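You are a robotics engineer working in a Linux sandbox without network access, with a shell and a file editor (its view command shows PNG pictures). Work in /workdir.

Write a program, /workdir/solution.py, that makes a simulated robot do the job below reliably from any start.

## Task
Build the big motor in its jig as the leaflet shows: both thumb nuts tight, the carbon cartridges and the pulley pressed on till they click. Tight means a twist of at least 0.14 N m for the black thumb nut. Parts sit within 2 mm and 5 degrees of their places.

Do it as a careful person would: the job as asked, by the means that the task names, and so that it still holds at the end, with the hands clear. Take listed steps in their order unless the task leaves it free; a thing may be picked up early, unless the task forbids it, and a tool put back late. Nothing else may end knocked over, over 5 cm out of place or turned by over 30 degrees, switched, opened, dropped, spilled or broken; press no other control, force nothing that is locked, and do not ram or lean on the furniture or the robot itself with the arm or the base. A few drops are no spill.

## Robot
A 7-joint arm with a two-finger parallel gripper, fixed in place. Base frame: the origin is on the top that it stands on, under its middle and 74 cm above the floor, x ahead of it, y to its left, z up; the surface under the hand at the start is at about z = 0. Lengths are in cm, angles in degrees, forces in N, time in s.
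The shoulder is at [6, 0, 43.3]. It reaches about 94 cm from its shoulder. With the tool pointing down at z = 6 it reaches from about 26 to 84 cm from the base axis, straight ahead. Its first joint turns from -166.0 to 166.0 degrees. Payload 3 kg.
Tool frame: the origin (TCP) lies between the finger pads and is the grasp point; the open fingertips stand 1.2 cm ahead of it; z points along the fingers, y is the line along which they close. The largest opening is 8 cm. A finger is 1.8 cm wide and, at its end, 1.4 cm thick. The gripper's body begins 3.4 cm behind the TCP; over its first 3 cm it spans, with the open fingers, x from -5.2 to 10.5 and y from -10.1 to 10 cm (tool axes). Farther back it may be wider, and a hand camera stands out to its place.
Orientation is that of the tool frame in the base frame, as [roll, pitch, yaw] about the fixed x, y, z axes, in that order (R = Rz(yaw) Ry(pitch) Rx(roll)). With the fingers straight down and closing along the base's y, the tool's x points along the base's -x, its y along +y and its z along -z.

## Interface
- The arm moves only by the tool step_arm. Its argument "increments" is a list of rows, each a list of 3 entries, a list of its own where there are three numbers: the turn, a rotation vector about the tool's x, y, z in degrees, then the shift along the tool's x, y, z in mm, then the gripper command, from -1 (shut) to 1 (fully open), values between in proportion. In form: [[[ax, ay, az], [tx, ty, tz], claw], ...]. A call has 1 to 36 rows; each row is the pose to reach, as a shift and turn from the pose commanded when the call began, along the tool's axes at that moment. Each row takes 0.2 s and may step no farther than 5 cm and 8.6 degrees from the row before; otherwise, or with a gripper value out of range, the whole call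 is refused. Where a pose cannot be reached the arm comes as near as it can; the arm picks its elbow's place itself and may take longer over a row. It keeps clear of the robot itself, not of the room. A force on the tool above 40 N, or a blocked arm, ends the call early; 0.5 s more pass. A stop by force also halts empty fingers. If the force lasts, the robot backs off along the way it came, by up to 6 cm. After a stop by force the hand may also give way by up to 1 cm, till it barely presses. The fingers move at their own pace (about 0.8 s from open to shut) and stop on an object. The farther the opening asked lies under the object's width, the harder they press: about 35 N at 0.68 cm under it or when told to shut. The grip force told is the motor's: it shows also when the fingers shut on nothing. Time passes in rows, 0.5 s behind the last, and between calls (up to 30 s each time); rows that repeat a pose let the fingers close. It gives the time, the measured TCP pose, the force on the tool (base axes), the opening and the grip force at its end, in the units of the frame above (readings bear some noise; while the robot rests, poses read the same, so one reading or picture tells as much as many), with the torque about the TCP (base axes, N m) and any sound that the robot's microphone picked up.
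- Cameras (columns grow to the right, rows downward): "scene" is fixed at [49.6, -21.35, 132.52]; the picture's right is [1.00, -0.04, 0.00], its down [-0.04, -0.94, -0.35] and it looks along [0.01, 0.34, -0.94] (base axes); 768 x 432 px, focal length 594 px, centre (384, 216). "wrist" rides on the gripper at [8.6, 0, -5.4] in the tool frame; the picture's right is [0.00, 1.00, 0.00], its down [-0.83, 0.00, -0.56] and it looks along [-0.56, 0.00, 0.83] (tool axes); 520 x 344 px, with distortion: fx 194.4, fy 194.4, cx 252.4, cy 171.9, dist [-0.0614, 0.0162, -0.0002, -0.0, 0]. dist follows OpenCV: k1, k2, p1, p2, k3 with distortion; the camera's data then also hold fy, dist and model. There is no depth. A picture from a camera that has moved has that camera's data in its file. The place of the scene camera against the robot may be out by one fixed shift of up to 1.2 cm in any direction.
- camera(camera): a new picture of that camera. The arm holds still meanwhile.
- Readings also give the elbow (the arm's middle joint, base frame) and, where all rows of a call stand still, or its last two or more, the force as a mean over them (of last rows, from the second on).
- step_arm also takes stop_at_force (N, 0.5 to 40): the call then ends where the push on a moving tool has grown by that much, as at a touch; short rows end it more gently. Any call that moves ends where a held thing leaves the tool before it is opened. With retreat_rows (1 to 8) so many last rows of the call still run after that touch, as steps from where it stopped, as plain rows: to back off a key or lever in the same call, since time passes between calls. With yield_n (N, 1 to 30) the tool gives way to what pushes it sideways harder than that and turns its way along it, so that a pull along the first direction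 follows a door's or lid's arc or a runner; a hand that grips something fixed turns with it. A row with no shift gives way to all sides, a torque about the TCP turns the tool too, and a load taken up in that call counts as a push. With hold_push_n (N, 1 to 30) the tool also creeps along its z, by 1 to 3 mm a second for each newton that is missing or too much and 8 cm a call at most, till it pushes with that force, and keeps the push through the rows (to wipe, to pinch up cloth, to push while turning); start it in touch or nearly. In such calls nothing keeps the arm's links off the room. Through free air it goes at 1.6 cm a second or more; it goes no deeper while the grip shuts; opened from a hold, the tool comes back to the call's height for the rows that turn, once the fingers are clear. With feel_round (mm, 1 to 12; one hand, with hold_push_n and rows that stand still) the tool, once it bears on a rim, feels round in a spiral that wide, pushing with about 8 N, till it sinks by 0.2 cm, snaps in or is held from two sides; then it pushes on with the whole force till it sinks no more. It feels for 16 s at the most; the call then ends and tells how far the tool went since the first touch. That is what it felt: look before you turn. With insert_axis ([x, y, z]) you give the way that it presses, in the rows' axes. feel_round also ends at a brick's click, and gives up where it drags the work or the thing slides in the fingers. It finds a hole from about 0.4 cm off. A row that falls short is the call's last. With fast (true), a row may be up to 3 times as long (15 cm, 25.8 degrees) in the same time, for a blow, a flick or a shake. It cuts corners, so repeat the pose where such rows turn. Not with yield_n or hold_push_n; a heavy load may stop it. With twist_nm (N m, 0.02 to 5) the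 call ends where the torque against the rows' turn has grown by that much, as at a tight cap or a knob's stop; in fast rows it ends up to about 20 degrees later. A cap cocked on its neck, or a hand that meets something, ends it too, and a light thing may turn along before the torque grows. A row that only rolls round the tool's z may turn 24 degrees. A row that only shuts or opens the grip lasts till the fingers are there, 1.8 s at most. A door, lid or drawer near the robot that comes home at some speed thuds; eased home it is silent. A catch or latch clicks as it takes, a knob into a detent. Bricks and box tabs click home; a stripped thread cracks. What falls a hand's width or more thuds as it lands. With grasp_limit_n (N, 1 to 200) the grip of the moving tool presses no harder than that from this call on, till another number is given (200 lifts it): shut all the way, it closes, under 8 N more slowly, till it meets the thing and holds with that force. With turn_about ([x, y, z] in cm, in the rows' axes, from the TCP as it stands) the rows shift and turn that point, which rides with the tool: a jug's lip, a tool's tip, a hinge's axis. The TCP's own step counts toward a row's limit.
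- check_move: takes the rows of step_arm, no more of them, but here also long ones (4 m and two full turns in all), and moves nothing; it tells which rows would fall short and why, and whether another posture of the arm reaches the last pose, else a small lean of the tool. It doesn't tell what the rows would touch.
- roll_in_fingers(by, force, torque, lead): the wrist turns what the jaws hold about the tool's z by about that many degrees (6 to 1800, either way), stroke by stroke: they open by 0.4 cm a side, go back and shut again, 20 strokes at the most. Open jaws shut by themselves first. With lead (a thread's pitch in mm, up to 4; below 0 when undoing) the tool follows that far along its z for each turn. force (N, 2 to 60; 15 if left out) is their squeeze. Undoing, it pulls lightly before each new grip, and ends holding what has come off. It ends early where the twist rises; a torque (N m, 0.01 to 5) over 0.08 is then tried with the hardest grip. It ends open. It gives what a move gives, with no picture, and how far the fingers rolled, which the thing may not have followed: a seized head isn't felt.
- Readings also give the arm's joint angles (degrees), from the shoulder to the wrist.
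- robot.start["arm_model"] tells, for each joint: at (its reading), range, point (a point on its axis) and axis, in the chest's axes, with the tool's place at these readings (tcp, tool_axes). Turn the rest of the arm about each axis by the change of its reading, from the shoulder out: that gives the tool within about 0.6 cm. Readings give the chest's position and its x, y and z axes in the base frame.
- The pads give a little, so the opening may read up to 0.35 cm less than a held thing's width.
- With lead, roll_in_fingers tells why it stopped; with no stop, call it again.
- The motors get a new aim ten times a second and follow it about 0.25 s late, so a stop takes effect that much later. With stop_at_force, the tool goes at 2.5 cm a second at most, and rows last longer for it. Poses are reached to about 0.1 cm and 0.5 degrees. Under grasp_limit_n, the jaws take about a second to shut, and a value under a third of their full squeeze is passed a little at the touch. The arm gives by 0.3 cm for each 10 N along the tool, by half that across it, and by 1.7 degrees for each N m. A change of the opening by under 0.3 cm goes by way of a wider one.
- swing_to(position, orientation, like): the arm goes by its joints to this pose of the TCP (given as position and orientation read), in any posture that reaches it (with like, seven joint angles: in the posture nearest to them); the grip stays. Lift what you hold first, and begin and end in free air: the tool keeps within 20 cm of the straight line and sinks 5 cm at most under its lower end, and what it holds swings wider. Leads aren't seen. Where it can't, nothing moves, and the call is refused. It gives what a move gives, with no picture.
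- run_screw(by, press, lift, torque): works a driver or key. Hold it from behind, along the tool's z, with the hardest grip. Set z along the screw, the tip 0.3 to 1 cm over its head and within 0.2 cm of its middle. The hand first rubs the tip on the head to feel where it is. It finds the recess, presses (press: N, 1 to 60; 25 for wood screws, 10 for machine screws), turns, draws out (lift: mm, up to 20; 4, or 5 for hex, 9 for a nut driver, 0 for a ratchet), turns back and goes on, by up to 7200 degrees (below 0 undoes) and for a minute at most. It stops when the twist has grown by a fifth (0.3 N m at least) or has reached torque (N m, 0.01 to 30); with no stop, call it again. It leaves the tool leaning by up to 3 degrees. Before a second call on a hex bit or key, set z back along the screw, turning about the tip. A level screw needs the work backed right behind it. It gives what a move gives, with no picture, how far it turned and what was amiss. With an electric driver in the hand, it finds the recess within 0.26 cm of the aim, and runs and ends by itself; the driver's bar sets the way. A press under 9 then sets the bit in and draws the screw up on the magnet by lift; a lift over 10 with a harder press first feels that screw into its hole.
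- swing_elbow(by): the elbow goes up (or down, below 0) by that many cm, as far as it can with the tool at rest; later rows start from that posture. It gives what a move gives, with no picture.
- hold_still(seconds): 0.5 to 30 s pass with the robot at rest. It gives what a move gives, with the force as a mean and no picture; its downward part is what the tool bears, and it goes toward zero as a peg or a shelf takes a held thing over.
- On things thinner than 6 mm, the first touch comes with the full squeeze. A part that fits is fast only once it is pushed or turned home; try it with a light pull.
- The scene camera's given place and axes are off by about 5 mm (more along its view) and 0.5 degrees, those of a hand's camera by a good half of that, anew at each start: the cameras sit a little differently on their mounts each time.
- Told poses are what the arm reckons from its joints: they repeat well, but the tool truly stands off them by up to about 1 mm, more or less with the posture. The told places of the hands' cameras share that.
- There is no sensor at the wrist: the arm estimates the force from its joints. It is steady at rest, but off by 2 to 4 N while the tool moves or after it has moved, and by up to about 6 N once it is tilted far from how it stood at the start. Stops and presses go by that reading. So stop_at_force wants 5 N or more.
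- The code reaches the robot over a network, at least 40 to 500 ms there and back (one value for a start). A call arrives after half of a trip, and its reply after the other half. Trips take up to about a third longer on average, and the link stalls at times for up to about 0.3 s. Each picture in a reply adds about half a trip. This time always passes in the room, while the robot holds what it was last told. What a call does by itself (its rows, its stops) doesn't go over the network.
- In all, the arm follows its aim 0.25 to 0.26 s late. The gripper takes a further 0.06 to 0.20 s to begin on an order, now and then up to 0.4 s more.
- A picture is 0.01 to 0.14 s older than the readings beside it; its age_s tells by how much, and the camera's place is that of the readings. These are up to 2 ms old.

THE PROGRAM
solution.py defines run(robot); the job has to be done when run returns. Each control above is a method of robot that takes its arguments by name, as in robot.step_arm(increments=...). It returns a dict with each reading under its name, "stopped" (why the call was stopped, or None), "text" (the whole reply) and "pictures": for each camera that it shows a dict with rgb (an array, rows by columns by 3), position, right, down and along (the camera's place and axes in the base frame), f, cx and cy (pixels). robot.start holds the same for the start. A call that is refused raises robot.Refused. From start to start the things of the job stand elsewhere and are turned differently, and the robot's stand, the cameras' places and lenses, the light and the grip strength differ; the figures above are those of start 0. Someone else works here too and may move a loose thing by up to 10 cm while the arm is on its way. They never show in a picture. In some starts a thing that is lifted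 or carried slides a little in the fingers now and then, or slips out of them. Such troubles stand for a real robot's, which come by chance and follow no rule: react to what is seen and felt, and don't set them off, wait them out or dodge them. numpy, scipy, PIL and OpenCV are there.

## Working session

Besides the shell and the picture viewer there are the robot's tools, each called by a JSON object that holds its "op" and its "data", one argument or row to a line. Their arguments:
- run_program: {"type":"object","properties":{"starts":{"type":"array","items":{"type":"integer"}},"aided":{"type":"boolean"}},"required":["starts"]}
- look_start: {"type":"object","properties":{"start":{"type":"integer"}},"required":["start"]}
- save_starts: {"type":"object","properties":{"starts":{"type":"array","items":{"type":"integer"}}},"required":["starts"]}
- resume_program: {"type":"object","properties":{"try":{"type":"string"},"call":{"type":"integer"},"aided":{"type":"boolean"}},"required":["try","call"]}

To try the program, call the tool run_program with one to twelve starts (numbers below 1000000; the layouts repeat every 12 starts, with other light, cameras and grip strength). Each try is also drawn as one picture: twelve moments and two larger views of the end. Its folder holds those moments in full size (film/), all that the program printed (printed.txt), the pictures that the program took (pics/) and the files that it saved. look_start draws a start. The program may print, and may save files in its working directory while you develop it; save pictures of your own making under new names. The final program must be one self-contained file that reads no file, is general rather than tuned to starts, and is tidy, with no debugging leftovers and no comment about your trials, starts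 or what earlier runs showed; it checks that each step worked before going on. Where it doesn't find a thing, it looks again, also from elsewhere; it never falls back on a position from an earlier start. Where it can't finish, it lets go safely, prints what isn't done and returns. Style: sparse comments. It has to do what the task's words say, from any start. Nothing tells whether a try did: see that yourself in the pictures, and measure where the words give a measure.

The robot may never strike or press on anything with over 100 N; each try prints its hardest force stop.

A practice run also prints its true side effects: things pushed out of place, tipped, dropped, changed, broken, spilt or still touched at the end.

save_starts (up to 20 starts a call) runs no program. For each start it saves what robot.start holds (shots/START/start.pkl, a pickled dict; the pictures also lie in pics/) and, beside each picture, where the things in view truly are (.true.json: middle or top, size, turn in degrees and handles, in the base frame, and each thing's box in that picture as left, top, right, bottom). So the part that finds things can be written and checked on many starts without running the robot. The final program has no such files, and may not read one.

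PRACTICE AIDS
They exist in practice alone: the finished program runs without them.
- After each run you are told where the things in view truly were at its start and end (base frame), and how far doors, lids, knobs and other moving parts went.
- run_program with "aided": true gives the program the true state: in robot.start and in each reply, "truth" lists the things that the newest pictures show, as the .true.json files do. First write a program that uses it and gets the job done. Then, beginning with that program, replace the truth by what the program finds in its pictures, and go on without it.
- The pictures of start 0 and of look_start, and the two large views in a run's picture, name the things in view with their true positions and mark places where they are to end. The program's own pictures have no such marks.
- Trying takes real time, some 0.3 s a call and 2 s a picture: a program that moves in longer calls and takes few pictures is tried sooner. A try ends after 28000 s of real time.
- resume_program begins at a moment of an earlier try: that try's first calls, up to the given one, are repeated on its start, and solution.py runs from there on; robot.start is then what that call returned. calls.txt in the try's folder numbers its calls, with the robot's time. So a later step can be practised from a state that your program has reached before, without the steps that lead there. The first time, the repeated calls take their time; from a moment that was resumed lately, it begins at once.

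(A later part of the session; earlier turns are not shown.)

View /workdir/runs/027_start89/film.png

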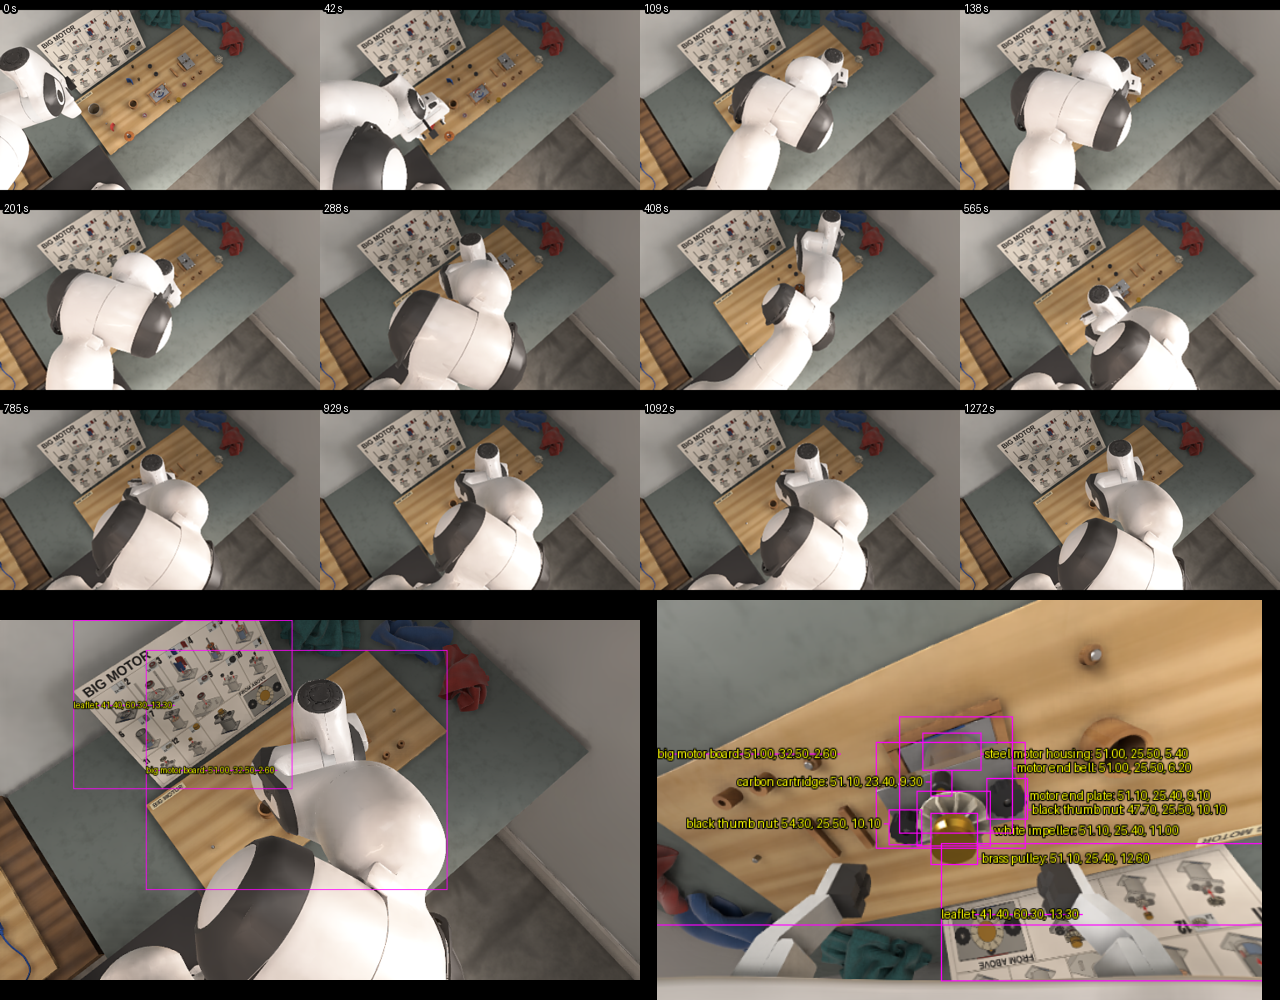

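```bash
cd /workdir && cat src/a_geom.py src/b_models.py
```

```text
import contextlib
import functools
import itertools
import math

import cv2
import numpy as np
from scipy.spatial import ConvexHull
from scipy.spatial.distance import cdist
from scipy.spatial.transform import Rotation

X, Y, Z = np.eye(3)


# ---------------------------------------------------------------- geometry

def unit(v):
    v = np.asarray(v, float)
    return v / np.maximum(np.linalg.norm(v, axis=-1, keepdims=True), 1e-12)


def norm(v):
    return float(np.linalg.norm(v))


def angle(a, b):
    return float(np.degrees(np.arccos(np.clip(unit(a) @ unit(b), -1, 1))))


def wrap(a, period=360.):
    return (a + period / 2) % period - period / 2


def heading(v):
    return float(np.degrees(np.arctan2(v[1], v[0])))


def rot(v):
    return cv2.Rodrigues(np.radians(np.asarray(v, float)))[0]


def rotvec(R):
    return np.degrees(Rotation.from_matrix(R).as_rotvec())


def turn_onto(a, b):
    n = np.cross(a, b)
    if norm(n) < 1e-9:
        n = np.cross(a, X if abs(a[0]) < .9 else Y)
    return rot(unit(n) * angle(a, b))


class Pose:
    def __init__(self, p=(0, 0, 0), R=None):
        self.p = np.array(p, float)
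        self.R = np.eye(3) if R is None else np.array(R, float)

    def __matmul__(self, other):
        return Pose(self(other.p), self.R @ other.R)

    def __call__(self, points):
        return np.asarray(points, float) @ self.R.T + self.p

    def local(self, points):
        return (np.asarray(points, float) - self.p) @ self.R

    def inv(self):
        return Pose(-self.p @ self.R, self.R.T)

    def moved(self, shift):
        return Pose(self.p + shift, self.R)

    def turned(self, v, about=None):
        R, about = rot(v), self.p if about is None else about
        return Pose(about + R @ (self.p - about), R @ self.R)

    def toward(self, other, share):
        return Pose(self.p + share * (other.p - self.p), self.R @ rot(share * rotvec(self.R.T @ other.R)))

    def gap(self, other):
        return norm(self.p - other.p), norm(rotvec(self.R.T @ other.R))

    @property
    def axis(self):
        return self.R[:, 2]

    @property
    def yaw(self):
        return heading(self.R[:, 0])


def at(x=0., y=0., z=0., yaw=0.):
    return Pose((x, y, z), rot(Z * yaw))


def arc(r, a0=0., a1=360., n=24, centre=(0, 0)):
    a = np.radians(np.linspace(a0, a1, n, endpoint=abs(a1 - a0) < 360))
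    return np.column_stack([np.cos(a), np.sin(a)]) * np.reshape(r, (-1, 1)) + centre


def rectangle(dx, dy, centre=(0, 0)):
    return np.array([(-1, -1), (1, -1), (1, 1), (-1, 1)]) * (dx / 2, dy / 2) + centre


def spaced(a, b, step):
    n = max(1, int(round(norm(np.subtract(b, a)) / step)))
    return a + np.subtract(b, a) * ((np.arange(n) + .5) / n)[:, None]


def lifted(xy, z):
    return np.column_stack([xy, np.broadcast_to(z, len(xy))])


def thinned(P, cell):
    return P[np.unique(np.round(P / cell), axis=0, return_index=True)[1]]


class Outline:
    """Signed distance to plane loops, kept as a table."""

    def __init__(self, loops):
        corners = np.vstack(loops)
        self.cell = max(.02, np.ptp(corners, axis=0).max() / 400)
        self.lo = corners.min(0) - 2
        self.size = np.ceil((corners.max(0) + 2 - self.lo) / self.cell).astype(int)
        inside = np.zeros(self.size[::-1], np.uint8)
        cv2.fillPoly(inside, [np.round((k - self.lo) / self.cell * 16).astype(np.int32) for k in loops], 1, shift=4)
        self.table = (cv2.distanceTransform(1 - inside, cv2.DIST_L2, 0)
                      - cv2.distanceTransform(inside, cv2.DIST_L2, 0) + inside) * self.cell

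    def __call__(self, u, v):
        u, v = (u - self.lo[0]) / self.cell, (v - self.lo[1]) / self.cell
        i, j = np.clip(u, 0, self.size[0] - 1), np.clip(v, 0, self.size[1] - 1)
        return self.table[(j + .5).astype(int), (i + .5).astype(int)] + np.hypot(u - i, v - j) * self.cell


class Lathe:
    """A turned body. The profile runs anticlockwise as (radius, height, material up to the next corner)."""

    def __init__(self, profile, centre=(0, 0)):
        self.centre = np.array([*centre, 0.])
        self.rz = np.array([k[:2] for k in profile], float)
        self.materials = [k[2] for k in profile]
        self.outline = Outline([np.where(self.rz[:, :1] == 0, self.rz - (1, 0), self.rz)])
        step = np.roll(self.rz, -1, 0) - self.rz
        self.normals = unit(step[:, ::-1] * (1, -1))
        self.spans = [(a, a + s, n, m) for a, s, n, m in zip(self.rz, step, self.normals, self.materials)
                      if max(a[0], a[0] + s[0]) > 0]

    def distance(self, P):
        return self.outline(np.hypot(P[..., 0] - self.centre[0], P[..., 1] - self.centre[1]), P[..., 2])

    def edges(self, eye, step):
        eye = eye - self.centre
        for k, (r, z) in enumerate(self.rz):
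            plain = self.materials[k] == self.materials[k - 1] and self.normals[k] @ self.normals[k - 1] > .9
            if r > 0 and not plain:
                ring = arc(1, n=max(10, int(6.3 * r / step)))
                yield lifted(r * ring, z) + self.centre, lifted(ring[:, ::-1] * (-1, 1), 0)
        for a, b, n, _ in self.spans:
            reach = np.hypot(*eye[:2]) * n[0]
            if n[0] > .3 and abs(a[0] * n[0] + (a[1] - eye[2]) * n[1]) < reach and norm(b - a) > .2:
                half = np.arccos((a[0] * n[0] + (a[1] - eye[2]) * n[1]) / reach)
                for phi in np.arctan2(eye[1], eye[0]) + half * np.array([-1, 1]):
                    a3, b3 = (np.array([r * np.cos(phi), r * np.sin(phi), z]) for r, z in (a, b))
                    P = spaced(a3, b3, step)
                    yield P + self.centre, np.tile(unit(b3 - a3), (len(P), 1))

    def surface(self, step):
        for a, b, n, material in self.spans:
            for r, z in spaced(a, b, step):
                ring = arc(1, n=max(4, int(6.3 * r / step)))
                yield lifted(r * ring, z) + self.centre, lifted(n[0] * ring, n[1]), material, norm(b - a)


class Prism:
    """An upright extrusion of an anticlockwise loop, with clockwise loops as holes."""

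    def __init__(self, loop, z0, z1, material, holes=()):
        self.loops = [np.array(k, float) for k in (loop, *holes)]
        self.z0, self.z1, self.material = z0, z1, material
        self.outline = Outline(self.loops)

    def distance(self, P):
        a, b = self.outline(P[..., 0], P[..., 1]), np.maximum(self.z0 - P[..., 2], P[..., 2] - self.z1)
        return np.where((a > 0) & (b > 0), np.hypot(a, b), np.maximum(a, b))

    def rim(self, loop, step):
        closed = np.vstack([loop, loop[:1]])
        run = np.r_[0, np.cumsum(np.linalg.norm(np.diff(closed, axis=0), axis=1))]
        s = spaced(np.zeros(1), run[-1:], min(step, run[-1] / 10))[:, 0]
        k = np.searchsorted(run, s) - 1
        along = unit(closed[k + 1] - closed[k])
        return closed[k] + along * (s - run[k])[:, None], along

    def edges(self, eye, step):
        for loop in self.loops:
            xy, along = self.rim(loop, step)
            for z in (self.z1, self.z0)[:1 + (self.z1 - self.z0 > .15)]:
                yield lifted(xy, z), lifted(along, 0)
            out = unit(np.roll(loop, -1, 0) - loop)[:, ::-1] * (1, -1)
            facing = np.sum(out * (eye[:2] - loop), 1) > 0
            marked = (np.sum(out * np.roll(out, 1, 0), 1) < .5) | (facing != np.roll(facing, 1))
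            if self.z1 - self.z0 > .4 and marked.any():
                z = spaced(np.array([self.z0]), np.array([self.z1]), step)[:, 0]
                P = lifted(np.repeat(loop[marked], len(z), 0), np.tile(z, marked.sum()))
                yield P, np.tile(Z, (len(P), 1))

    def surface(self, step):
        lo, hi = self.loops[0].min(0), self.loops[0].max(0)
        grid = np.mgrid[lo[0] + step / 3:hi[0]:step, lo[1] + step / 3:hi[1]:step].reshape(2, -1).T
        depth = -self.outline(*grid.T)
        grid = grid[depth > min(.1, depth.max(initial=0) / 2)]
        for z, n in ((self.z1, Z), (self.z0, -Z)):
            yield lifted(grid, z), np.tile(n, (len(grid), 1)), self.material, 2 * depth.max(initial=0)
        xy, along = self.rim(self.loops[0], step)
        for z in spaced(np.array([self.z0]), np.array([self.z1]), step)[:, 0]:
            yield lifted(xy, z), lifted(along[:, ::-1] * (1, -1), 0), self.material, self.z1 - self.z0


class Shape:
    """Bodies joined into one. `filled` adds room that is taken up by details with no edges to go by."""

    def __init__(self, *bodies, step=.25, filled=None):
        self.bodies = bodies
        patches = [k for b in bodies for k in b.surface(step)]
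        P = np.vstack([k[0] for k in patches])
        N = np.vstack([k[1] for k in patches])
        bare = self.distance(P + .08 * N) > 0
        self.points, self.normals = P[bare], N[bare]
        self.materials = np.concatenate([[k[2]] * len(k[0]) for k in patches])[bare]
        self.areas = step * np.concatenate([[min(step, k[3])] * len(k[0]) for k in patches])[bare]
        corners = np.vstack([k[0] for b in bodies + (filled,) if b for k in b.edges(50 * Z, step)])
        self.cloud = np.vstack([thinned(corners, .2), thinned(self.points, .7)])
        self.hull = corners[ConvexHull(corners).vertices]
        self.middle = (corners.min(0) + corners.max(0)) / 2
        self.radius = np.linalg.norm(corners - self.middle, axis=1).max()
        self.height = corners[:, 2].max()

    def distance(self, P):
        return np.min([b.distance(P) for b in self.bodies], 0)

    def edges(self, eye, step):
        found = [k for b in self.bodies for k in b.edges(eye, step)]
        P, T = (np.vstack(k) for k in zip(*found))
        keep = (self.distance(P) > -.05) & ~self.hides(P, eye)
        return P[keep], T[keep]

    def hides(self, P, eye, slack=.035):
        ray = unit(eye - P)
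        mid = np.sum((self.middle - P) * ray, 1)
        half = self.radius ** 2 - np.sum((P + mid[:, None] * ray - self.middle) ** 2, 1)
        near = (half > 0) & (mid + np.sqrt(np.abs(half)) > 0)
        hidden = np.zeros(len(P), bool)
        if near.any():
            half = np.sqrt(half[near])
            t0, t1 = np.maximum(.06, mid[near] - half), mid[near] + half
            t = t0[:, None] + (t1 - t0)[:, None] * np.linspace(0, 1, int(10 + 11 * min(self.radius, 6)))
            depth = self.distance(P[near, None] + t[..., None] * ray[near, None])
            hidden[near] = (depth < np.where(t < .6, -slack, -.005)).any(1)
        return hidden


class Group:
    """Shapes at fixed places, to be fitted as one."""

    def __init__(self, members, middle):
        self.members, self.middle = members, middle

    def edges(self, eye, step):
        found = []
        for shape, pose in self.members:
            P, T = shape.edges(pose.local(eye), step)
            P, T = pose(P), T @ pose.R.T
            for other, place in self.members:
                if place is not pose:
                    bare = ~other.hides(place.local(P), place.local(eye))
                    P, T = P[bare], T[bare]
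            found.append((P, T))
        return [np.vstack(k) for k in zip(*found)]


class Convex:
    def __init__(self, corners):
        self.corners = np.array(corners, float)
        self.planes = np.unique(ConvexHull(self.corners).equations.round(5), axis=0)

    def distance(self, P):
        return (P @ self.planes[:, :3].T + self.planes[:, 3]).max(-1)

    def hides(self, P, eye, margin):
        a = P @ self.planes[:, :3].T + self.planes[:, 3] - margin
        b = self.planes[:, :3] @ eye + self.planes[:, 3] - margin
        t = a / np.where(np.abs(a - b) < 1e-9, 1e-9, a - b)
        return np.where(a > b, t, 0).max(1).clip(0) < np.where(a < b, t, 1).min(1).clip(None, 1)

    def rims(self, step):
        on = np.abs(self.corners @ self.planes[:, :3].T + self.planes[:, 3]) < 1e-3
        pairs = itertools.combinations(range(len(on)), 2)
        return np.vstack([spaced(*self.corners[[i, j]], step) for i, j in pairs if (on[i] & on[j]).sum() > 1])


def block(xs, ys, zs):
    return list(itertools.product(xs, ys, zs))


# ---------------------------------------------------------------- the hand

FINGER = [Convex(block((-.9, .9), (0, 1.45), (-.6, 1.2))),
          Convex(block((-.95, .95), (.7, 1.5), (-.55,)) + block((-1.05, 1.05), (1.6, 2.65), (-2.3,))),
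          Convex(block((-1.05, 1.05), (1., 2.65), (-2.2, -3.5)))]
PALM = Convex(block((-1.45, 1.45), (-9.2, 9.2), (-3.4,)) + block((-1.8, 1.8), (-10.1, 10.1), (-4.1,))
              + block((-2.2, 2.2), (-9.6, 9.6), (-9.6,)))
BODY = [PALM,
        Convex(block((-5.3, -2.9), (-1.62, 1.62), (-4.45, -9.))),
        Convex([(x, y, -d) for x, d in ((7.5, 6.3), (10.1, 4.8), (11.4, 6.9), (8.8, 8.4)) for y in (-1.3, 1.3)]),
        Convex([(x, y, -d) for x, d in ((2., 8.), (8., 6.4), (8.8, 8.4), (2., 9.6)) for y in (-.6, .6)]),
        Convex(block((-2.6, 2.6), (-9.6, 9.6), (-7.5, -9.6))),
        Convex(np.vstack([lifted(arc(r, n=8), z) for r, z in ((4.8, -9.5), (6.5, -13.), (6.5, -27.))]))]
FINGER_CORNERS, BODY_CORNERS = (np.vstack([k.corners for k in pieces]) for pieces in (FINGER, BODY))


def finger_corners(width):
    one = FINGER_CORNERS + Y * width / 2
    return np.vstack([one, one * (1, -1, 1)])


def finger_distances(Q, width):
    Q = np.stack([Q[..., 0], np.abs(Q[..., 1]) - width / 2, Q[..., 2]], -1)
    return np.min([piece.distance(Q) for piece in FINGER], 0)


def body_distances(Q):
    return np.min([piece.distance(Q) for piece in BODY], 0)


def finger_distance(Q, width):
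    return finger_distances(Q[(np.abs(Q[:, 0]) < 3) & (np.abs(Q[:, 2] + 1) < 4)], width).min(initial=2.)


def body_distance(Q):
    return body_distances(Q[Q[:, 2] < -1.4]).min(initial=2.)


# ---------------------------------------------------------------- the parts

UPRIGHT, SIDE, OVER = Y * 0, Y * 90, Y * 180


def hole(r, x=0., y=0.):
    return arc(r, 360, 0, 20, (x, y))


def sector(inner, outer, middle, half):
    return np.vstack([arc(outer, middle - half, middle + half, 14), arc(inner, middle + half, middle - half, 14)])


def turned(material, *corners, centre=(0, 0)):
    return Lathe([k if len(k) == 3 else (*k, material) for k in corners], centre)


def post(material, r, z0, z1, centre, bore=0., floor=0.):
    top = [(bore, z1), (bore, floor), (0, floor)] if bore else [(0, z1)]
    return turned(material, (0, z0), (r, z0), (r, z1), *top, centre=centre)


class Hold:
    """The pads close along `closing` on a part that is `width` thick along the line from a to b."""

    def __init__(self, a, b, width, closing=Y, cost=0., bites=(.85, .45)):
        self.a, self.b = (np.array(k, float) if np.ndim(k) else k * Z for k in (a, b))
        self.width, self.closing, self.cost, self.bites = width, np.array(closing, float), cost, bites


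def by_faces(radius, height):
    return Hold((-radius, 0, height / 2), (radius, 0, height / 2), height, Z, 2., (.85,))


class Kind:
    """`turns` equal looks per turn (0: round). `rests` are the ways it may lie, `stands` those it can be put down in."""

    def __init__(self, name, shape, holds, rests, turns=0, reversible=False, squeeze=15., stands=(UPRIGHT,)):
        self.name, self.shape, self.holds, self.turns = name, shape, holds, turns
        self.reversible, self.squeeze = reversible, squeeze
        self.colours = [k for k in sorted(set(shape.materials))
                        if shape.areas[shape.materials == k].sum() > .22 * shape.areas.sum()]
        self.rests, self.stands = [rot(k) for k in (UPRIGHT, *rests)], [rot(k) for k in stands]
        self.askew = [10, 18, 30][:2 * (shape.height < 1.2 * shape.radius) + (shape.height < .8 * shape.radius)]

    def resting(self, R, xy, floor):
        return Pose((*(xy - (R @ self.shape.middle)[:2]), floor - (self.shape.hull @ R[2]).min()), R)

    def lies(self, pose):
        """Whether the part is turned as it would be at rest on level ground."""
        ups = [k.R[2] for k in self.stances(pose, 360)]
        return any(angle(up, k[2]) < 2 if self.turns else abs(angle(up, Z) - angle(k[2], Z)) < 2
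                   for up in ups for k in self.rests)

    def stances(self, pose, step=10, flips=True):
        """The poses in which the part fills the same space."""
        if not self.turns and abs(pose.axis[2]) < .97:
            side = unit(np.cross(Z, pose.axis))
            pose = Pose(pose.p, np.column_stack([np.cross(side, pose.axis), side, pose.axis]))
        poses = [pose] + [pose @ Pose(Z * self.shape.height, rot(Y * 180))] * (self.reversible and flips)
        return [k @ at(yaw=a) for k in poses for a in range(0, 360, 360 // self.turns if self.turns else step)]

    def nearest(self, pose, wish):
        """Of the poses in which the part fills the same space, the one most like the wish."""
        poses = self.stances(pose, 360)
        if not self.turns:
            poses = [Pose(k.p, turn_onto(wish.axis, k.axis) @ wish.R) for k in poses]
        return min(poses, key=lambda k: k.gap(wish)[1])


def pole_kind(colour):
    holds = [Hold((*(1.82 * u), 0), (*(1.82 * u), 4.2), .77, (*u, 0), cost, ())
             for u, cost in zip(arc(1, 65, 115, 3), (1.5, 0, 1.5))]
    holds += [Hold((0, 1.28, 0), (0, 1.28, 4.2), 3.48, rot(Z * roll) @ X, 2.5, (.84, .72)) for roll in (-13.6, 13.6)]
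    holds += [Hold((0, 1.28, 0), (0, 1.28, 4.2), 3.58, X, 1., (.8, .5, .26)),
              Hold((-.9, 1.9, 2.1), (.9, 1.9, 2.1), 4.2, Z, 2., (.75, .45, .2))]
    rests = [rotvec(rot(X * 90) @ rot(Z * roll)) for roll in (0, 105, 166.4, 193.6)]
    return Kind(colour + " pole piece", Shape(Prism(sector(1.69, 2.2, 90, 54.5), 0, 4.2, colour)), holds, rests,
                turns=1, reversible=True, squeeze=30., stands=[UPRIGHT, X * -90, X * 90])


BEARING = Kind("ball bearing", Shape(turned(
    "race", (.42, .1), (.52, 0), (.62, 0, "seal"), (.93, 0), (1.1, 0), (1.1, .7), (.93, .7, "seal"),
    (.62, .7), (.52, .7), (.42, .6))), [Hold(0, .7, 2.2), by_faces(1., .7)], [SIDE], reversible=True)
BLUE_POLE, RED_POLE = pole_kind("blue"), pole_kind("red")
ARMATURE = Kind("armature", Shape(turned(
    "mirror", (0, 0), (.29, 0), (.4, .12), (.4, 2.3, "mixed"), (1.52, 2.3, "mixed"), (1.52, 5., "mixed"),
    (.7, 5., "mixed"), (.7, 5.45, "mixed"), (2.26, 5.45, "copper"), (2.26, 5.73, "copper"), (.88, 5.75, "black"),
    (.4, 5.76), (.4, 10.8), (.29, 10.92), (0, 10.92))),
    [Hold(6.6, 10.9, .8)], [Y * 77, Y * 110], squeeze=30., stands=[Y * 77])
SPACER = Kind("brass spacer", Shape(turned(
    "brass", (.44, 0), (.64, 0), (.64, 1.6), (.44, 1.6))),
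    [Hold(0, 1.6, 1.28), by_faces(.64, 1.6)], [SIDE], reversible=True)
HOUSING = Kind("motor housing", Shape(turned("mirror", (2.45, 0), (2.65, 0), (2.65, 6), (2.45, 6)), step=.35),
               [Hold(0, 6, 5.3, bites=())], [SIDE], reversible=True, squeeze=25.)
PLATE = Kind("end plate", Shape(
    Prism(rectangle(8.6, 5.4), 0, 1, "steel",
          [hole(.31, 3.3), hole(.31, -3.3), hole(.35, 0, 2.04), hole(.35, 0, -2.04), hole(.68)]),
    turned("steel", (1.12, 1), (1.33, 1), (1.33, 1.4), (1.12, 1.4)), step=.35),
    [Hold(0, 1, 5.4, bites=()), Hold((-4.3, 0, .5), (4.3, 0, .5), 5.4, cost=3., bites=(.35,))], [OVER, SIDE, X * 90], turns=2,
    squeeze=33., stands=[UPRIGHT, SIDE])
NUT = Kind("thumb nut", Shape(turned(
    "black", (.26, 0), (.65, 0), (.65, .4), (1.03, .4), (1.03, 1.4), (.26, 1.4))),
    [Hold(.4, 1.4, 2.05), by_faces(.65, 1.4)], [OVER, SIDE], stands=[UPRIGHT, SIDE])
CARTRIDGE = Kind("carbon cartridge", Shape(turned(
    "black", (0, 0), (.15, 0), (.28, .15), (.28, .5, "brass"), (.32, .5, "brass"), (.32, 1.6), (.58, 1.6), (.58, 2.75),
    (.52, 3), (.28, 3, "brass"), (0, 3)), step=.2),
    [Hold(2.1, 3, 1.2), by_faces(.4, 3)], [Y * 78, SIDE, OVER], squeeze=30., stands=[Y * 78, Y * 135])
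IMPELLER = Kind("impeller", Shape(
    turned("white", (.4, 0), (.68, 0), (.68, .92), (2.14, .92), (2.14, 1.07, "ribbed"), (.72, 1.07), (.72, 1.8), (.4, 1.8)),
    filled=turned("white", (.42, 1), (2.15, 1), (2.15, 1.8), (.42, 1.8))),
    [Hold(.9, 1.8, 4.25)], [OVER, Y * 32, SIDE], stands=[UPRIGHT, SIDE])
PULLEY = Kind("pulley", Shape(turned(
    "brass", (0, .9), (.42, .9), (.42, 0), (1.2, 0), (1.2, .3), (.95, .7), (1.2, 1.1), (1.2, 1.4), (0, 1.4))),
    [Hold(0, 1.4, 2.4), by_faces(1.1, 1.4)], [OVER, SIDE], squeeze=30., stands=[UPRIGHT, SIDE])
KIT = {BEARING: 2, BLUE_POLE: 1, RED_POLE: 1, ARMATURE: 1, SPACER: 1, HOUSING: 1, PLATE: 1, NUT: 2, CARTRIDGE: 2,
       IMPELLER: 1, PULLEY: 1}


# ---------------------------------------------------------------- the jig, about the motor's axis at table level

BOARD_TOP, ROD_X, ROD_TOP = 1.8, 3.3, 10.6
BOARD = Convex(block((-36, 36), (-9, 23), (-1, BOARD_TOP)))
PLANK = Shape(Prism(rectangle(72, 32, (0, 7)), 0, BOARD_TOP, "wood"), step=2.)
LEAFLET = Convex(block((-33, 20), (24.5, 48), (0,)) + block((-33, 20), (39.3, 48), (27,)))
RAGS = [Convex(block((42, 64), (-10, 30), (0, 2)) + block((45, 64), (-8, 30), (5,))),
        Convex(block((20, 44), (26, 48), (0, 2)) + block((20, 44), (29, 48), (5,)))]
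WORKSPACE = Convex(block((-48, 44), (-30, 28), (-1, 20)))
LABEL = Convex(block((-35.8, -25), (20.5, 23), (0, BOARD_TOP)))
STAND = Convex(block((-21, 14.6), (-12.6, 22.6), (6.8, 10.2)))
PEDESTAL = Convex(np.vstack([lifted(arc(12, n=16), z) for z in (0, 6.8)]))
SLOTS = [sector(1.61, 2.24, a, 58) for a in (90, 270)]
BELL = Shape(
    Prism(rectangle(8.4, 5.6), BOARD_TOP, 2.4, "steel", [hole(.63)]),
    Prism(rectangle(4, .13, (0, 2.735)), 2.35, 2.42, "red"), Prism(rectangle(4, .13, (0, -2.735)), 2.35, 2.42, "blue"),
    Prism(arc(2.4, n=48), 2.4, 3.3, "steel", [k[::-1] for k in SLOTS] + [arc(1.24, 360, 0, 36)]),
    Prism(SLOTS[0], 2.8, 2.9, "red"), Prism(SLOTS[1], 2.8, 2.9, "blue"),
    turned("steel", (.43, BOARD_TOP), (1.39, BOARD_TOP), (1.39, 3.2), (1.15, 3.2), (1.15, 2.95), (.43, 2.95)),
    *[turned("steel", (0, 2.4), (.21, 2.4), (.21, 9.3), (.25, 9.3), (.25, 10.5), (.15, ROD_TOP), (0, ROD_TOP),
             centre=(x, 0)) for x in (-ROD_X, ROD_X)], step=.3)
PEGS, CUP, SOCKETS = [(-12.5, -4.5), (12.5, -4.5)], (-13.5, 3.), [(18.6, -4.5), (23.6, -4.5)]
PEG_SHOULDER = 2.6
FIXTURES = [(Shape(body), at(*xy)) for body, places in (
    (Prism(rectangle(10.7, 7.8), BOARD_TOP, 2.6, "wood", [rectangle(8.6, 5.8)[::-1]]), [(0, 0)]),
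    (turned("steel", (0, BOARD_TOP), (.5, BOARD_TOP), (.5, 2.6), (.33, 2.6), (.33, 3.25), (0, 3.25)), PEGS),
    (post("wood", 2., BOARD_TOP, 5.2, (0, 0), 1.55, BOARD_TOP + .1), [CUP]),
    (Prism(rectangle(.8, 6), BOARD_TOP, 3., "wood"), [(13, 4), (18, 4)]),
    (post("wood", .85, BOARD_TOP, 3.6, (0, 0), .35, BOARD_TOP + .1), SOCKETS),
    (post("steel", .35, BOARD_TOP, 2.6, (0, 0)), [(-28.5, 4), (28.5, 4)])) for xy in places]
```

```bash
cd /workdir && cat src/c_view.py; grep -n -E '.{121,}' src/[d-h]*.py | grep -v '#dev$' | cut -c1-200; cat dev/lint.py
```

```text
# ---------------------------------------------------------------- pictures and model fitting

class View:
    """A wrist picture. `tool` and `width` tell where the hand was, `lens` how the camera sits on it."""

    def __init__(self, picture, tool, width, lens):
        self.tool, self.width, self.lens = tool, width, lens
        self.focal = np.array([picture["f"], picture.get("fy", picture["f"])])
        self.centre = np.array([picture["cx"], picture["cy"]]) - .5
        self.dist = np.array(picture.get("dist", np.zeros(5)), float)
        self.rgb = picture["rgb"]
        self.smooth = cv2.GaussianBlur(self.rgb.astype(np.float32), (0, 0), .6)
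        self.size = np.array(self.rgb.shape[1::-1])

    @property
    def camera(self):
        return self.tool @ self.lens

    def project(self, P, camera=None):
        Q = (camera or self.camera).local(P)
        x, y = Q[..., 0] / np.maximum(Q[..., 2], .1), Q[..., 1] / np.maximum(Q[..., 2], .1)
        k1, k2, p1, p2, k3 = self.dist
        r2 = np.minimum(x * x + y * y, 4)
        gain = 1 + r2 * (k1 + r2 * (k2 + r2 * k3))
        return np.stack([x * gain + 2 * p1 * x * y + p2 * (r2 + 2 * x * x),
                         y * gain + 2 * p2 * x * y + p1 * (r2 + 2 * y * y)], -1) * self.focal + self.centre

    def rays(self, every):
        """The line of sight of every so many pixels."""
        uv = np.mgrid[:self.size[1]:every, :self.size[0]:every][::-1].reshape(2, -1).T + (every - 1) / 2
        flat = cv2.undistortPoints(((uv - self.centre) / self.focal)[:, None], np.eye(3), self.dist)[:, 0]
        return unit(lifted(flat, 1)) @ self.camera.R.T

    def spread(self, flags, every):
        """Flags for the rays as a picture."""
        flags = flags.reshape(-(-self.size[::-1] // every))
        return flags.repeat(every, 0).repeat(every, 1)[:self.size[1], :self.size[0]]

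    def scale(self, point):
        return self.focal[0] / norm(self.camera.p - point)

    def shows(self, P, margin=.25, border=4):
        uv = self.project(P)
        seen = ((uv > border) & (uv < self.size - 1 - border)).all(1) & (self.camera.local(P)[:, 2] > 1)
        Q, eye = self.tool.local(P), self.tool.local(self.camera.p)
        seen &= ~PALM.hides(Q, eye, .3)
        for side in (1, -1):
            shift = Y * self.width / 2
            for piece in FINGER:
                seen &= ~piece.hides(Q * (1, side, 1) - shift, eye * (1, side, 1) - shift, margin)
        return seen


def sample(image, uv):
    flat = np.asarray(uv, np.float32).reshape(-1, 2)
    padded = np.vstack([flat, np.zeros((-len(flat) % 1024, 2), np.float32)]).reshape(-1, 1024, 2)
    if not len(flat):
        return np.zeros(uv.shape[:-1] + image.shape[2:], np.float32)
    out = cv2.remap(image, padded, None, cv2.INTER_LINEAR, borderMode=cv2.BORDER_REPLICATE)
    return out.reshape((-1,) + image.shape[2:])[:len(flat)].reshape(uv.shape[:-1] + image.shape[2:])


def seen_edges(view, shape, pose, others=(), spacing=2.5, margin=.25):
    """Edge points of a shape that the view shows: in the shape's frame, in pixels, and their normals."""
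    eye = view.camera.p
    P, T = shape.edges(pose.local(eye), max(.12, spacing / view.scale(pose(shape.middle))))
    W = pose(P)
    keep = view.shows(W, margin)
    for other in others:
        keep[keep] = ~other.shape.hides(other.pose.local(W[keep]), other.pose.local(eye), .02)
    P, T, W = P[keep], T[keep], W[keep]
    uv = view.project(W)
    along = unit(view.project(pose(P + .02 * T)) - uv)
    return P, uv, along[:, ::-1] * (1, -1)


def find_edges(view, uv, normal, reach):
    """Offset along each normal to the likeliest step in the picture, and how clear that step is."""
    s = np.arange(-reach - 1.5, reach + 1.51, .5)
    line = uv[:, None] + s[:, None] * normal[:, None]
    along = normal[:, None, ::-1] * (1, -1)
    colour = sum(sample(view.smooth, line + k * along) for k in (-.8, 0, .8)) / 3
    step = np.linalg.norm(colour[:, 2:] - colour[:, :-2], axis=2)
    step /= 12 + .25 * colour.mean((1, 2))[:, None]
    s, left, mid, right = s[2:-2], step[:, :-2], step[:, 1:-1], step[:, 2:]
    merit = np.where((mid >= left) & (mid > right), mid ** .7, 0) * np.exp(-.5 * (s / (.6 * reach)) ** 2)
    k, rows = merit.argmax(1), np.arange(len(uv))
    a, b, c = left[rows, k], mid[rows, k], right[rows, k]
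    offset = s[k] + .25 * np.clip((a - c) / np.minimum(a - 2 * b + c, -1e-6), -1, 1)
    return offset, np.where(merit[rows, k] > 0, np.clip((b - .06) / .3, 0, 1), 0)


def nudged(pose, x, pivot, axes=np.eye(3)):
    """The pose after a shift x[:3] and a turn x[3:] about its point `pivot`, both in the given axes."""
    return pose.turned(axes @ x[3:], pose(pivot)).moved(axes @ x[:3])


def leverage(view, W, normal, centre, axes=np.eye(3)):
    """Pixels that each edge point moves across its edge, per cm of shift and per degree of turn about the centre."""
    uv = view.project(W)
    push = np.column_stack([np.sum((view.project(W + .01 * k) - uv) * normal, 1) / .01 for k in np.eye(3)])
    return np.hstack([push @ axes, np.radians(np.cross(W - centre, push) @ axes)])


class Tracing:
    """The edges of a shape in one view, followed while its pose is corrected."""

    def __init__(self, view, shape, pose, others=(), margin=.25):
        self.view = view
        self.points, _, self.normal = seen_edges(view, shape, pose, others, margin=margin)

    def match(self, pose, reach):
        uv = self.view.project(pose(self.points))
        offset, self.clearness = find_edges(self.view, uv, self.normal, reach)
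        self.found = uv + offset[:, None] * self.normal

    def seek(self, pose, reach):
        """Match by the one shift of the whole outline that suits the picture best."""
        uv, along = self.view.project(pose(self.points)), self.normal[:, ::-1] * (1, -1)

        def merit(shift):
            across, lengthwise = (np.linalg.norm(sample(self.view.smooth, uv + shift + k) - sample(self.view.smooth, uv + shift - k),
                                                 axis=1) for k in (self.normal, along))
            return np.sqrt(np.maximum(across - lengthwise, 0)).sum()

        self.found = uv + max(np.mgrid[-reach:reach + 1, -reach:reach + 1].reshape(2, -1).T, key=merit)
        self.clearness = np.ones(len(uv))

    def misses(self, pose):
        return np.sum((self.found - self.view.project(pose(self.points))) * self.normal, 1)

    def weights(self, misses, reach):
        return self.clearness / (1 + (misses / max(.45, reach / 3)) ** 2) ** 2


def refine(shape, pose, views, spread, axes=np.eye(3), others=lambda view: (), reaches=(3, 2, 1.5, 1.5), prior=None,
           margin=.25):
    """Fit the shape's edges to the views. `spread` is how far the pose may be off the prior, in cm and degrees."""
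    prior, stiffness, traced = prior or pose, np.diag(1 / np.square(spread)), None
    for reach in reaches:
        if traced is None or traced.gap(pose)[0] > .15 or traced.gap(pose)[1] > 3:
            traced, tracings = pose, [Tracing(k, shape, pose, others(k), margin) for k in views]
        for k in tracings:
            k.match(pose, reach)
        J = np.vstack([leverage(k.view, pose(k.points), k.normal, pose(shape.middle), axes) for k in tracings])
        for _ in range(3):
            misses = [k.misses(pose) for k in tracings]
            weights = np.concatenate([k.weights(m, reach) for k, m in zip(tracings, misses)])
            off = np.r_[(pose(shape.middle) - prior(shape.middle)) @ axes, rotvec(pose.R @ prior.R.T) @ axes]
            x = np.linalg.solve(J.T @ (J * weights[:, None]) + stiffness,
                                J.T @ (weights * np.concatenate(misses)) - stiffness @ off)
            pose = nudged(pose, x, shape.middle, axes)
    return pose


def calibrate(views, jig, lens, others):
    """Find the jig and the camera's true seat on the hand together. `lens` is corrected in place if they fit."""
    stiffness, told = np.diag(1 / np.square([3, 3, .05, .05, .05, 5, .3, .3, .6, .5, .5, .5])), Pose(lens.p, lens.R)
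    for reach in (26, 12, 4, 3, 3, 2, 2, 1.5, 1.5):
        tracings = [Tracing(k, BELL, jig, others(k)) for k in views]
        for k in tracings:
            (k.seek if reach > 10 else k.match)(jig, reach)
        J = np.vstack([np.hstack([leverage(v, jig(k.points), k.normal, jig.p),
                                  -leverage(v, jig(k.points), k.normal, v.camera.p, v.tool.R @ told.R)])
                       for v, k in zip(views, tracings)])
        for _ in range(4):
            misses, error = [k.misses(jig) for k in tracings], told.inv() @ lens
            weights = np.concatenate([k.weights(m, reach) for k, m in zip(tracings, misses)])
            off = np.r_[0, 0, jig.p[2], rotvec(turn_onto(Z, jig.axis))[:2], 0, error.p, rotvec(error.R)]
            x = np.linalg.solve(J.T @ (J * weights[:, None]) + stiffness,
                                J.T @ (weights * np.concatenate(misses)) - stiffness @ off)
            jig, moved = nudged(jig, x[:6], Z * 0), nudged(lens, x[6:], Z * 0, told.R)
            lens.p, lens.R = moved.p, moved.R
    note('jig', jig.p, jig.yaw, np.mean(np.abs(np.concatenate(misses)) < .7), lens.p)  #dev
    if np.mean(np.abs(np.concatenate(misses)) < .7) > .52:
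        return at(*jig.p, jig.yaw)
    lens.p, lens.R = told.p, told.R
    return None


def agreement(shape, pose, views, others=lambda view: (), margin=.25):
    """For each edge point of the shape, how well the views show it just where it should be."""
    hits = []
    for view in views:
        tracing = Tracing(view, shape, pose, others(view), margin)
        tracing.match(pose, 1.5)
        hits.append(np.minimum(2.5 * tracing.clearness, 1) * np.exp(-.5 * (tracing.misses(pose) / .6) ** 2))
    return np.concatenate(hits)
src/d_room.py:91:        self.cloud, self.edge = (P[np.linalg.norm((P - near)[:, :2], axis=1) < reach] for P in (np.vstack(clouds), edge))
src/e_find.py:14:FAMILIES = [{"red"}, {"blue"}, {"brass", "copper"}, {"black", "mixed", "seal"}, {"steel", "mirror", "race", "white", "ribbed"}]
src/e_find.py:258:        differs = angle(best.pose.R[2], level.pose.R[2]) > max(4.5, 9 / kind.shape.radius) or abs(best.middle[2] - level.middle[2]) > .4
src/e_find.py:267:        turns = [rot(Z * yaw) @ rot(Y * tilt) @ rot(Z * (spin - yaw)) for tilt in range(0, 91 if kind.reversible else 181, 30)
src/e_find.py:281:        things = [k for k in things if k.hits.sum() > .4 * len(k.hits) + 5 and k.quality > .25 and self.room.has_room_for(k)]
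src/e_find.py:313:            evidence = np.hstack([sum(k.slide(kind, poses[n:n + 8], level) for k in clues) for n in range(0, len(poses), 8)])
src/e_find.py:367:        self.samples = [(self.colours(P), areas / self.area), (self.colours(around), (near - on) / (np.sum(near - on) + 1))]
src/e_find.py:377:        areas = shape.areas * np.sum(shape.normals * unit(ray), 1) * (norm(pose.local(eye) - shape.middle) ** 2 / (ray ** 2).sum(1))
src/f_arm.py:146:            if self.room.held and not self.opening and (self.width < self.held_width / 2 or "left the" in str(reply["stopped"])):
src/f_arm.py:215:        corners = [finger_corners(8), BODY_CORNERS] + ([self.in_hand(self.room.held.shape.hull)] if self.room.held else [])
src/f_arm.py:305:                self.read(self.robot.swing_to(position=floats(pose.p), orientation=floats(angles), like=floats(posture)))
src/f_arm.py:316:        changes = itertools.product((0, 20, -20, 45, -45, 70, -70, 100, -100, 140, -140, 180), (0, 12, -15, -30, -45, -60),
src/g_plan.py:19:        depths = [k for k in (-.4, -.3, -.2, -.1, .05, .2, .35, .5, .7, 1., 1.4, 1.9, 2.5, 3.2) if k <= length / 2 + .01]
src/g_plan.py:72:        twist = wrap(np.degrees(np.arctan2(R[..., 1, 1], R[..., 0, 1]) - np.arctan2(out[..., 1], out[..., 0])) - 135) + 45
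src/g_plan.py:76:        corners = p[fine][:, None] + np.einsum("nij,cj->nci", R[fine], np.vstack([finger_corners(2), BODY_CORNERS[:48]]))
src/g_plan.py:78:        cost = lean / 25 + (lean / 30) ** 2 + 8 * R[..., 2, 1] ** 2 + ((twist - 45) / 170) ** 2 + .4 * (1.5 - slack).clip(0)
src/g_plan.py:135:                self.culprits[distances.argmin()] = [k.local(self.obstacles.cloud[distances.argmin()]) for k in self.poses]
src/g_plan.py:179:        if grasp.cost + first[k].min() + ending >= limit or body_distance(grasp.pose.local(here.thing.shape.cloud)) < .2:
src/g_plan.py:204:    room = np.array([(np.hypot(*(cloud - p)[:, :2].T) - .3 * cloud[:, 2].clip(0, 12)).min() for p in P]) - thing.shape.radius
src/g_plan.py:228:            if gap > .25 and arm.kinematics.slack(tool.p, tool.axis) > 1 and abs(arm.kinematics.polar(tool)[5] - 45) < 150:
src/g_plan.py:260:            yield Site(arm, thing, [kind.resting(R, spot[:2], arm.room.floor(spot) + play) for R in turns], plays=(1.2,))
src/h_build.py:6:    SHIFTS = [(-.35, [6]), (0, [3, 6, 9, 12, 15, 19, 24]), (.25, [4, 8, 14, 24]), (.5, [6, 14, 24]), (.75, [6]), (1, [6])]
src/h_build.py:101:        pose = refine(thing.shape, best.pose, views[-1:], [.07, .07, .02, .1, .1, 1], others=others, reaches=(2, 1.5, 1.5))
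src/h_build.py:131:            doubt = 3 * norm(move - slide * down) ** 2 + max(.1 * min(slide, .3), -.4 * slide) + .01 * pose.gap(load.pose)[1]
src/h_build.py:147:        poses = [refine(thing.shape, place.moved(Z * k), [view], [.07, .07, .15, 1, 1, 2], others=others) for k in (0, .4, .8)]
src/h_build.py:184:        return Site(arm, thing, self.kind.stances(goal, flips=False), self.lean if strict else 66, plays=(.7,), upward=True)
src/h_build.py:431:        """One firm stroke. The nut is tight if it stands, prises the pads apart with its corners and resists the twist."""
src/h_build.py:526:        """Close views of a part: one if it plainly stands upright, else from several sides. None if they leave doubt."""
import dis,builtins,types,sys,re
src=open('/workdir/solution.py').read(); code=compile(src,'s','exec'); g={'__name__':'x'}; exec(code,g)
attrs=set()
def walk(c):
    for i in dis.get_instructions(c):
        if i.opname=='LOAD_GLOBAL' and i.argval not in g and not hasattr(builtins,i.argval): print('undefined',i.argval,c.co_name)
    for k in c.co_consts:
        if isinstance(k,types.CodeType): walk(k)
walk(code)
for m in re.finditer(r'^\s*(?:def|class) (\w+)|^([A-Z_]+) =',src,re.M):
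    n=m.group(1) or m.group(2)
    if len(re.findall(r'\b'+n+r'\b',src))<2 and not n.startswith('__') and n!='run': print('unused',n)
```

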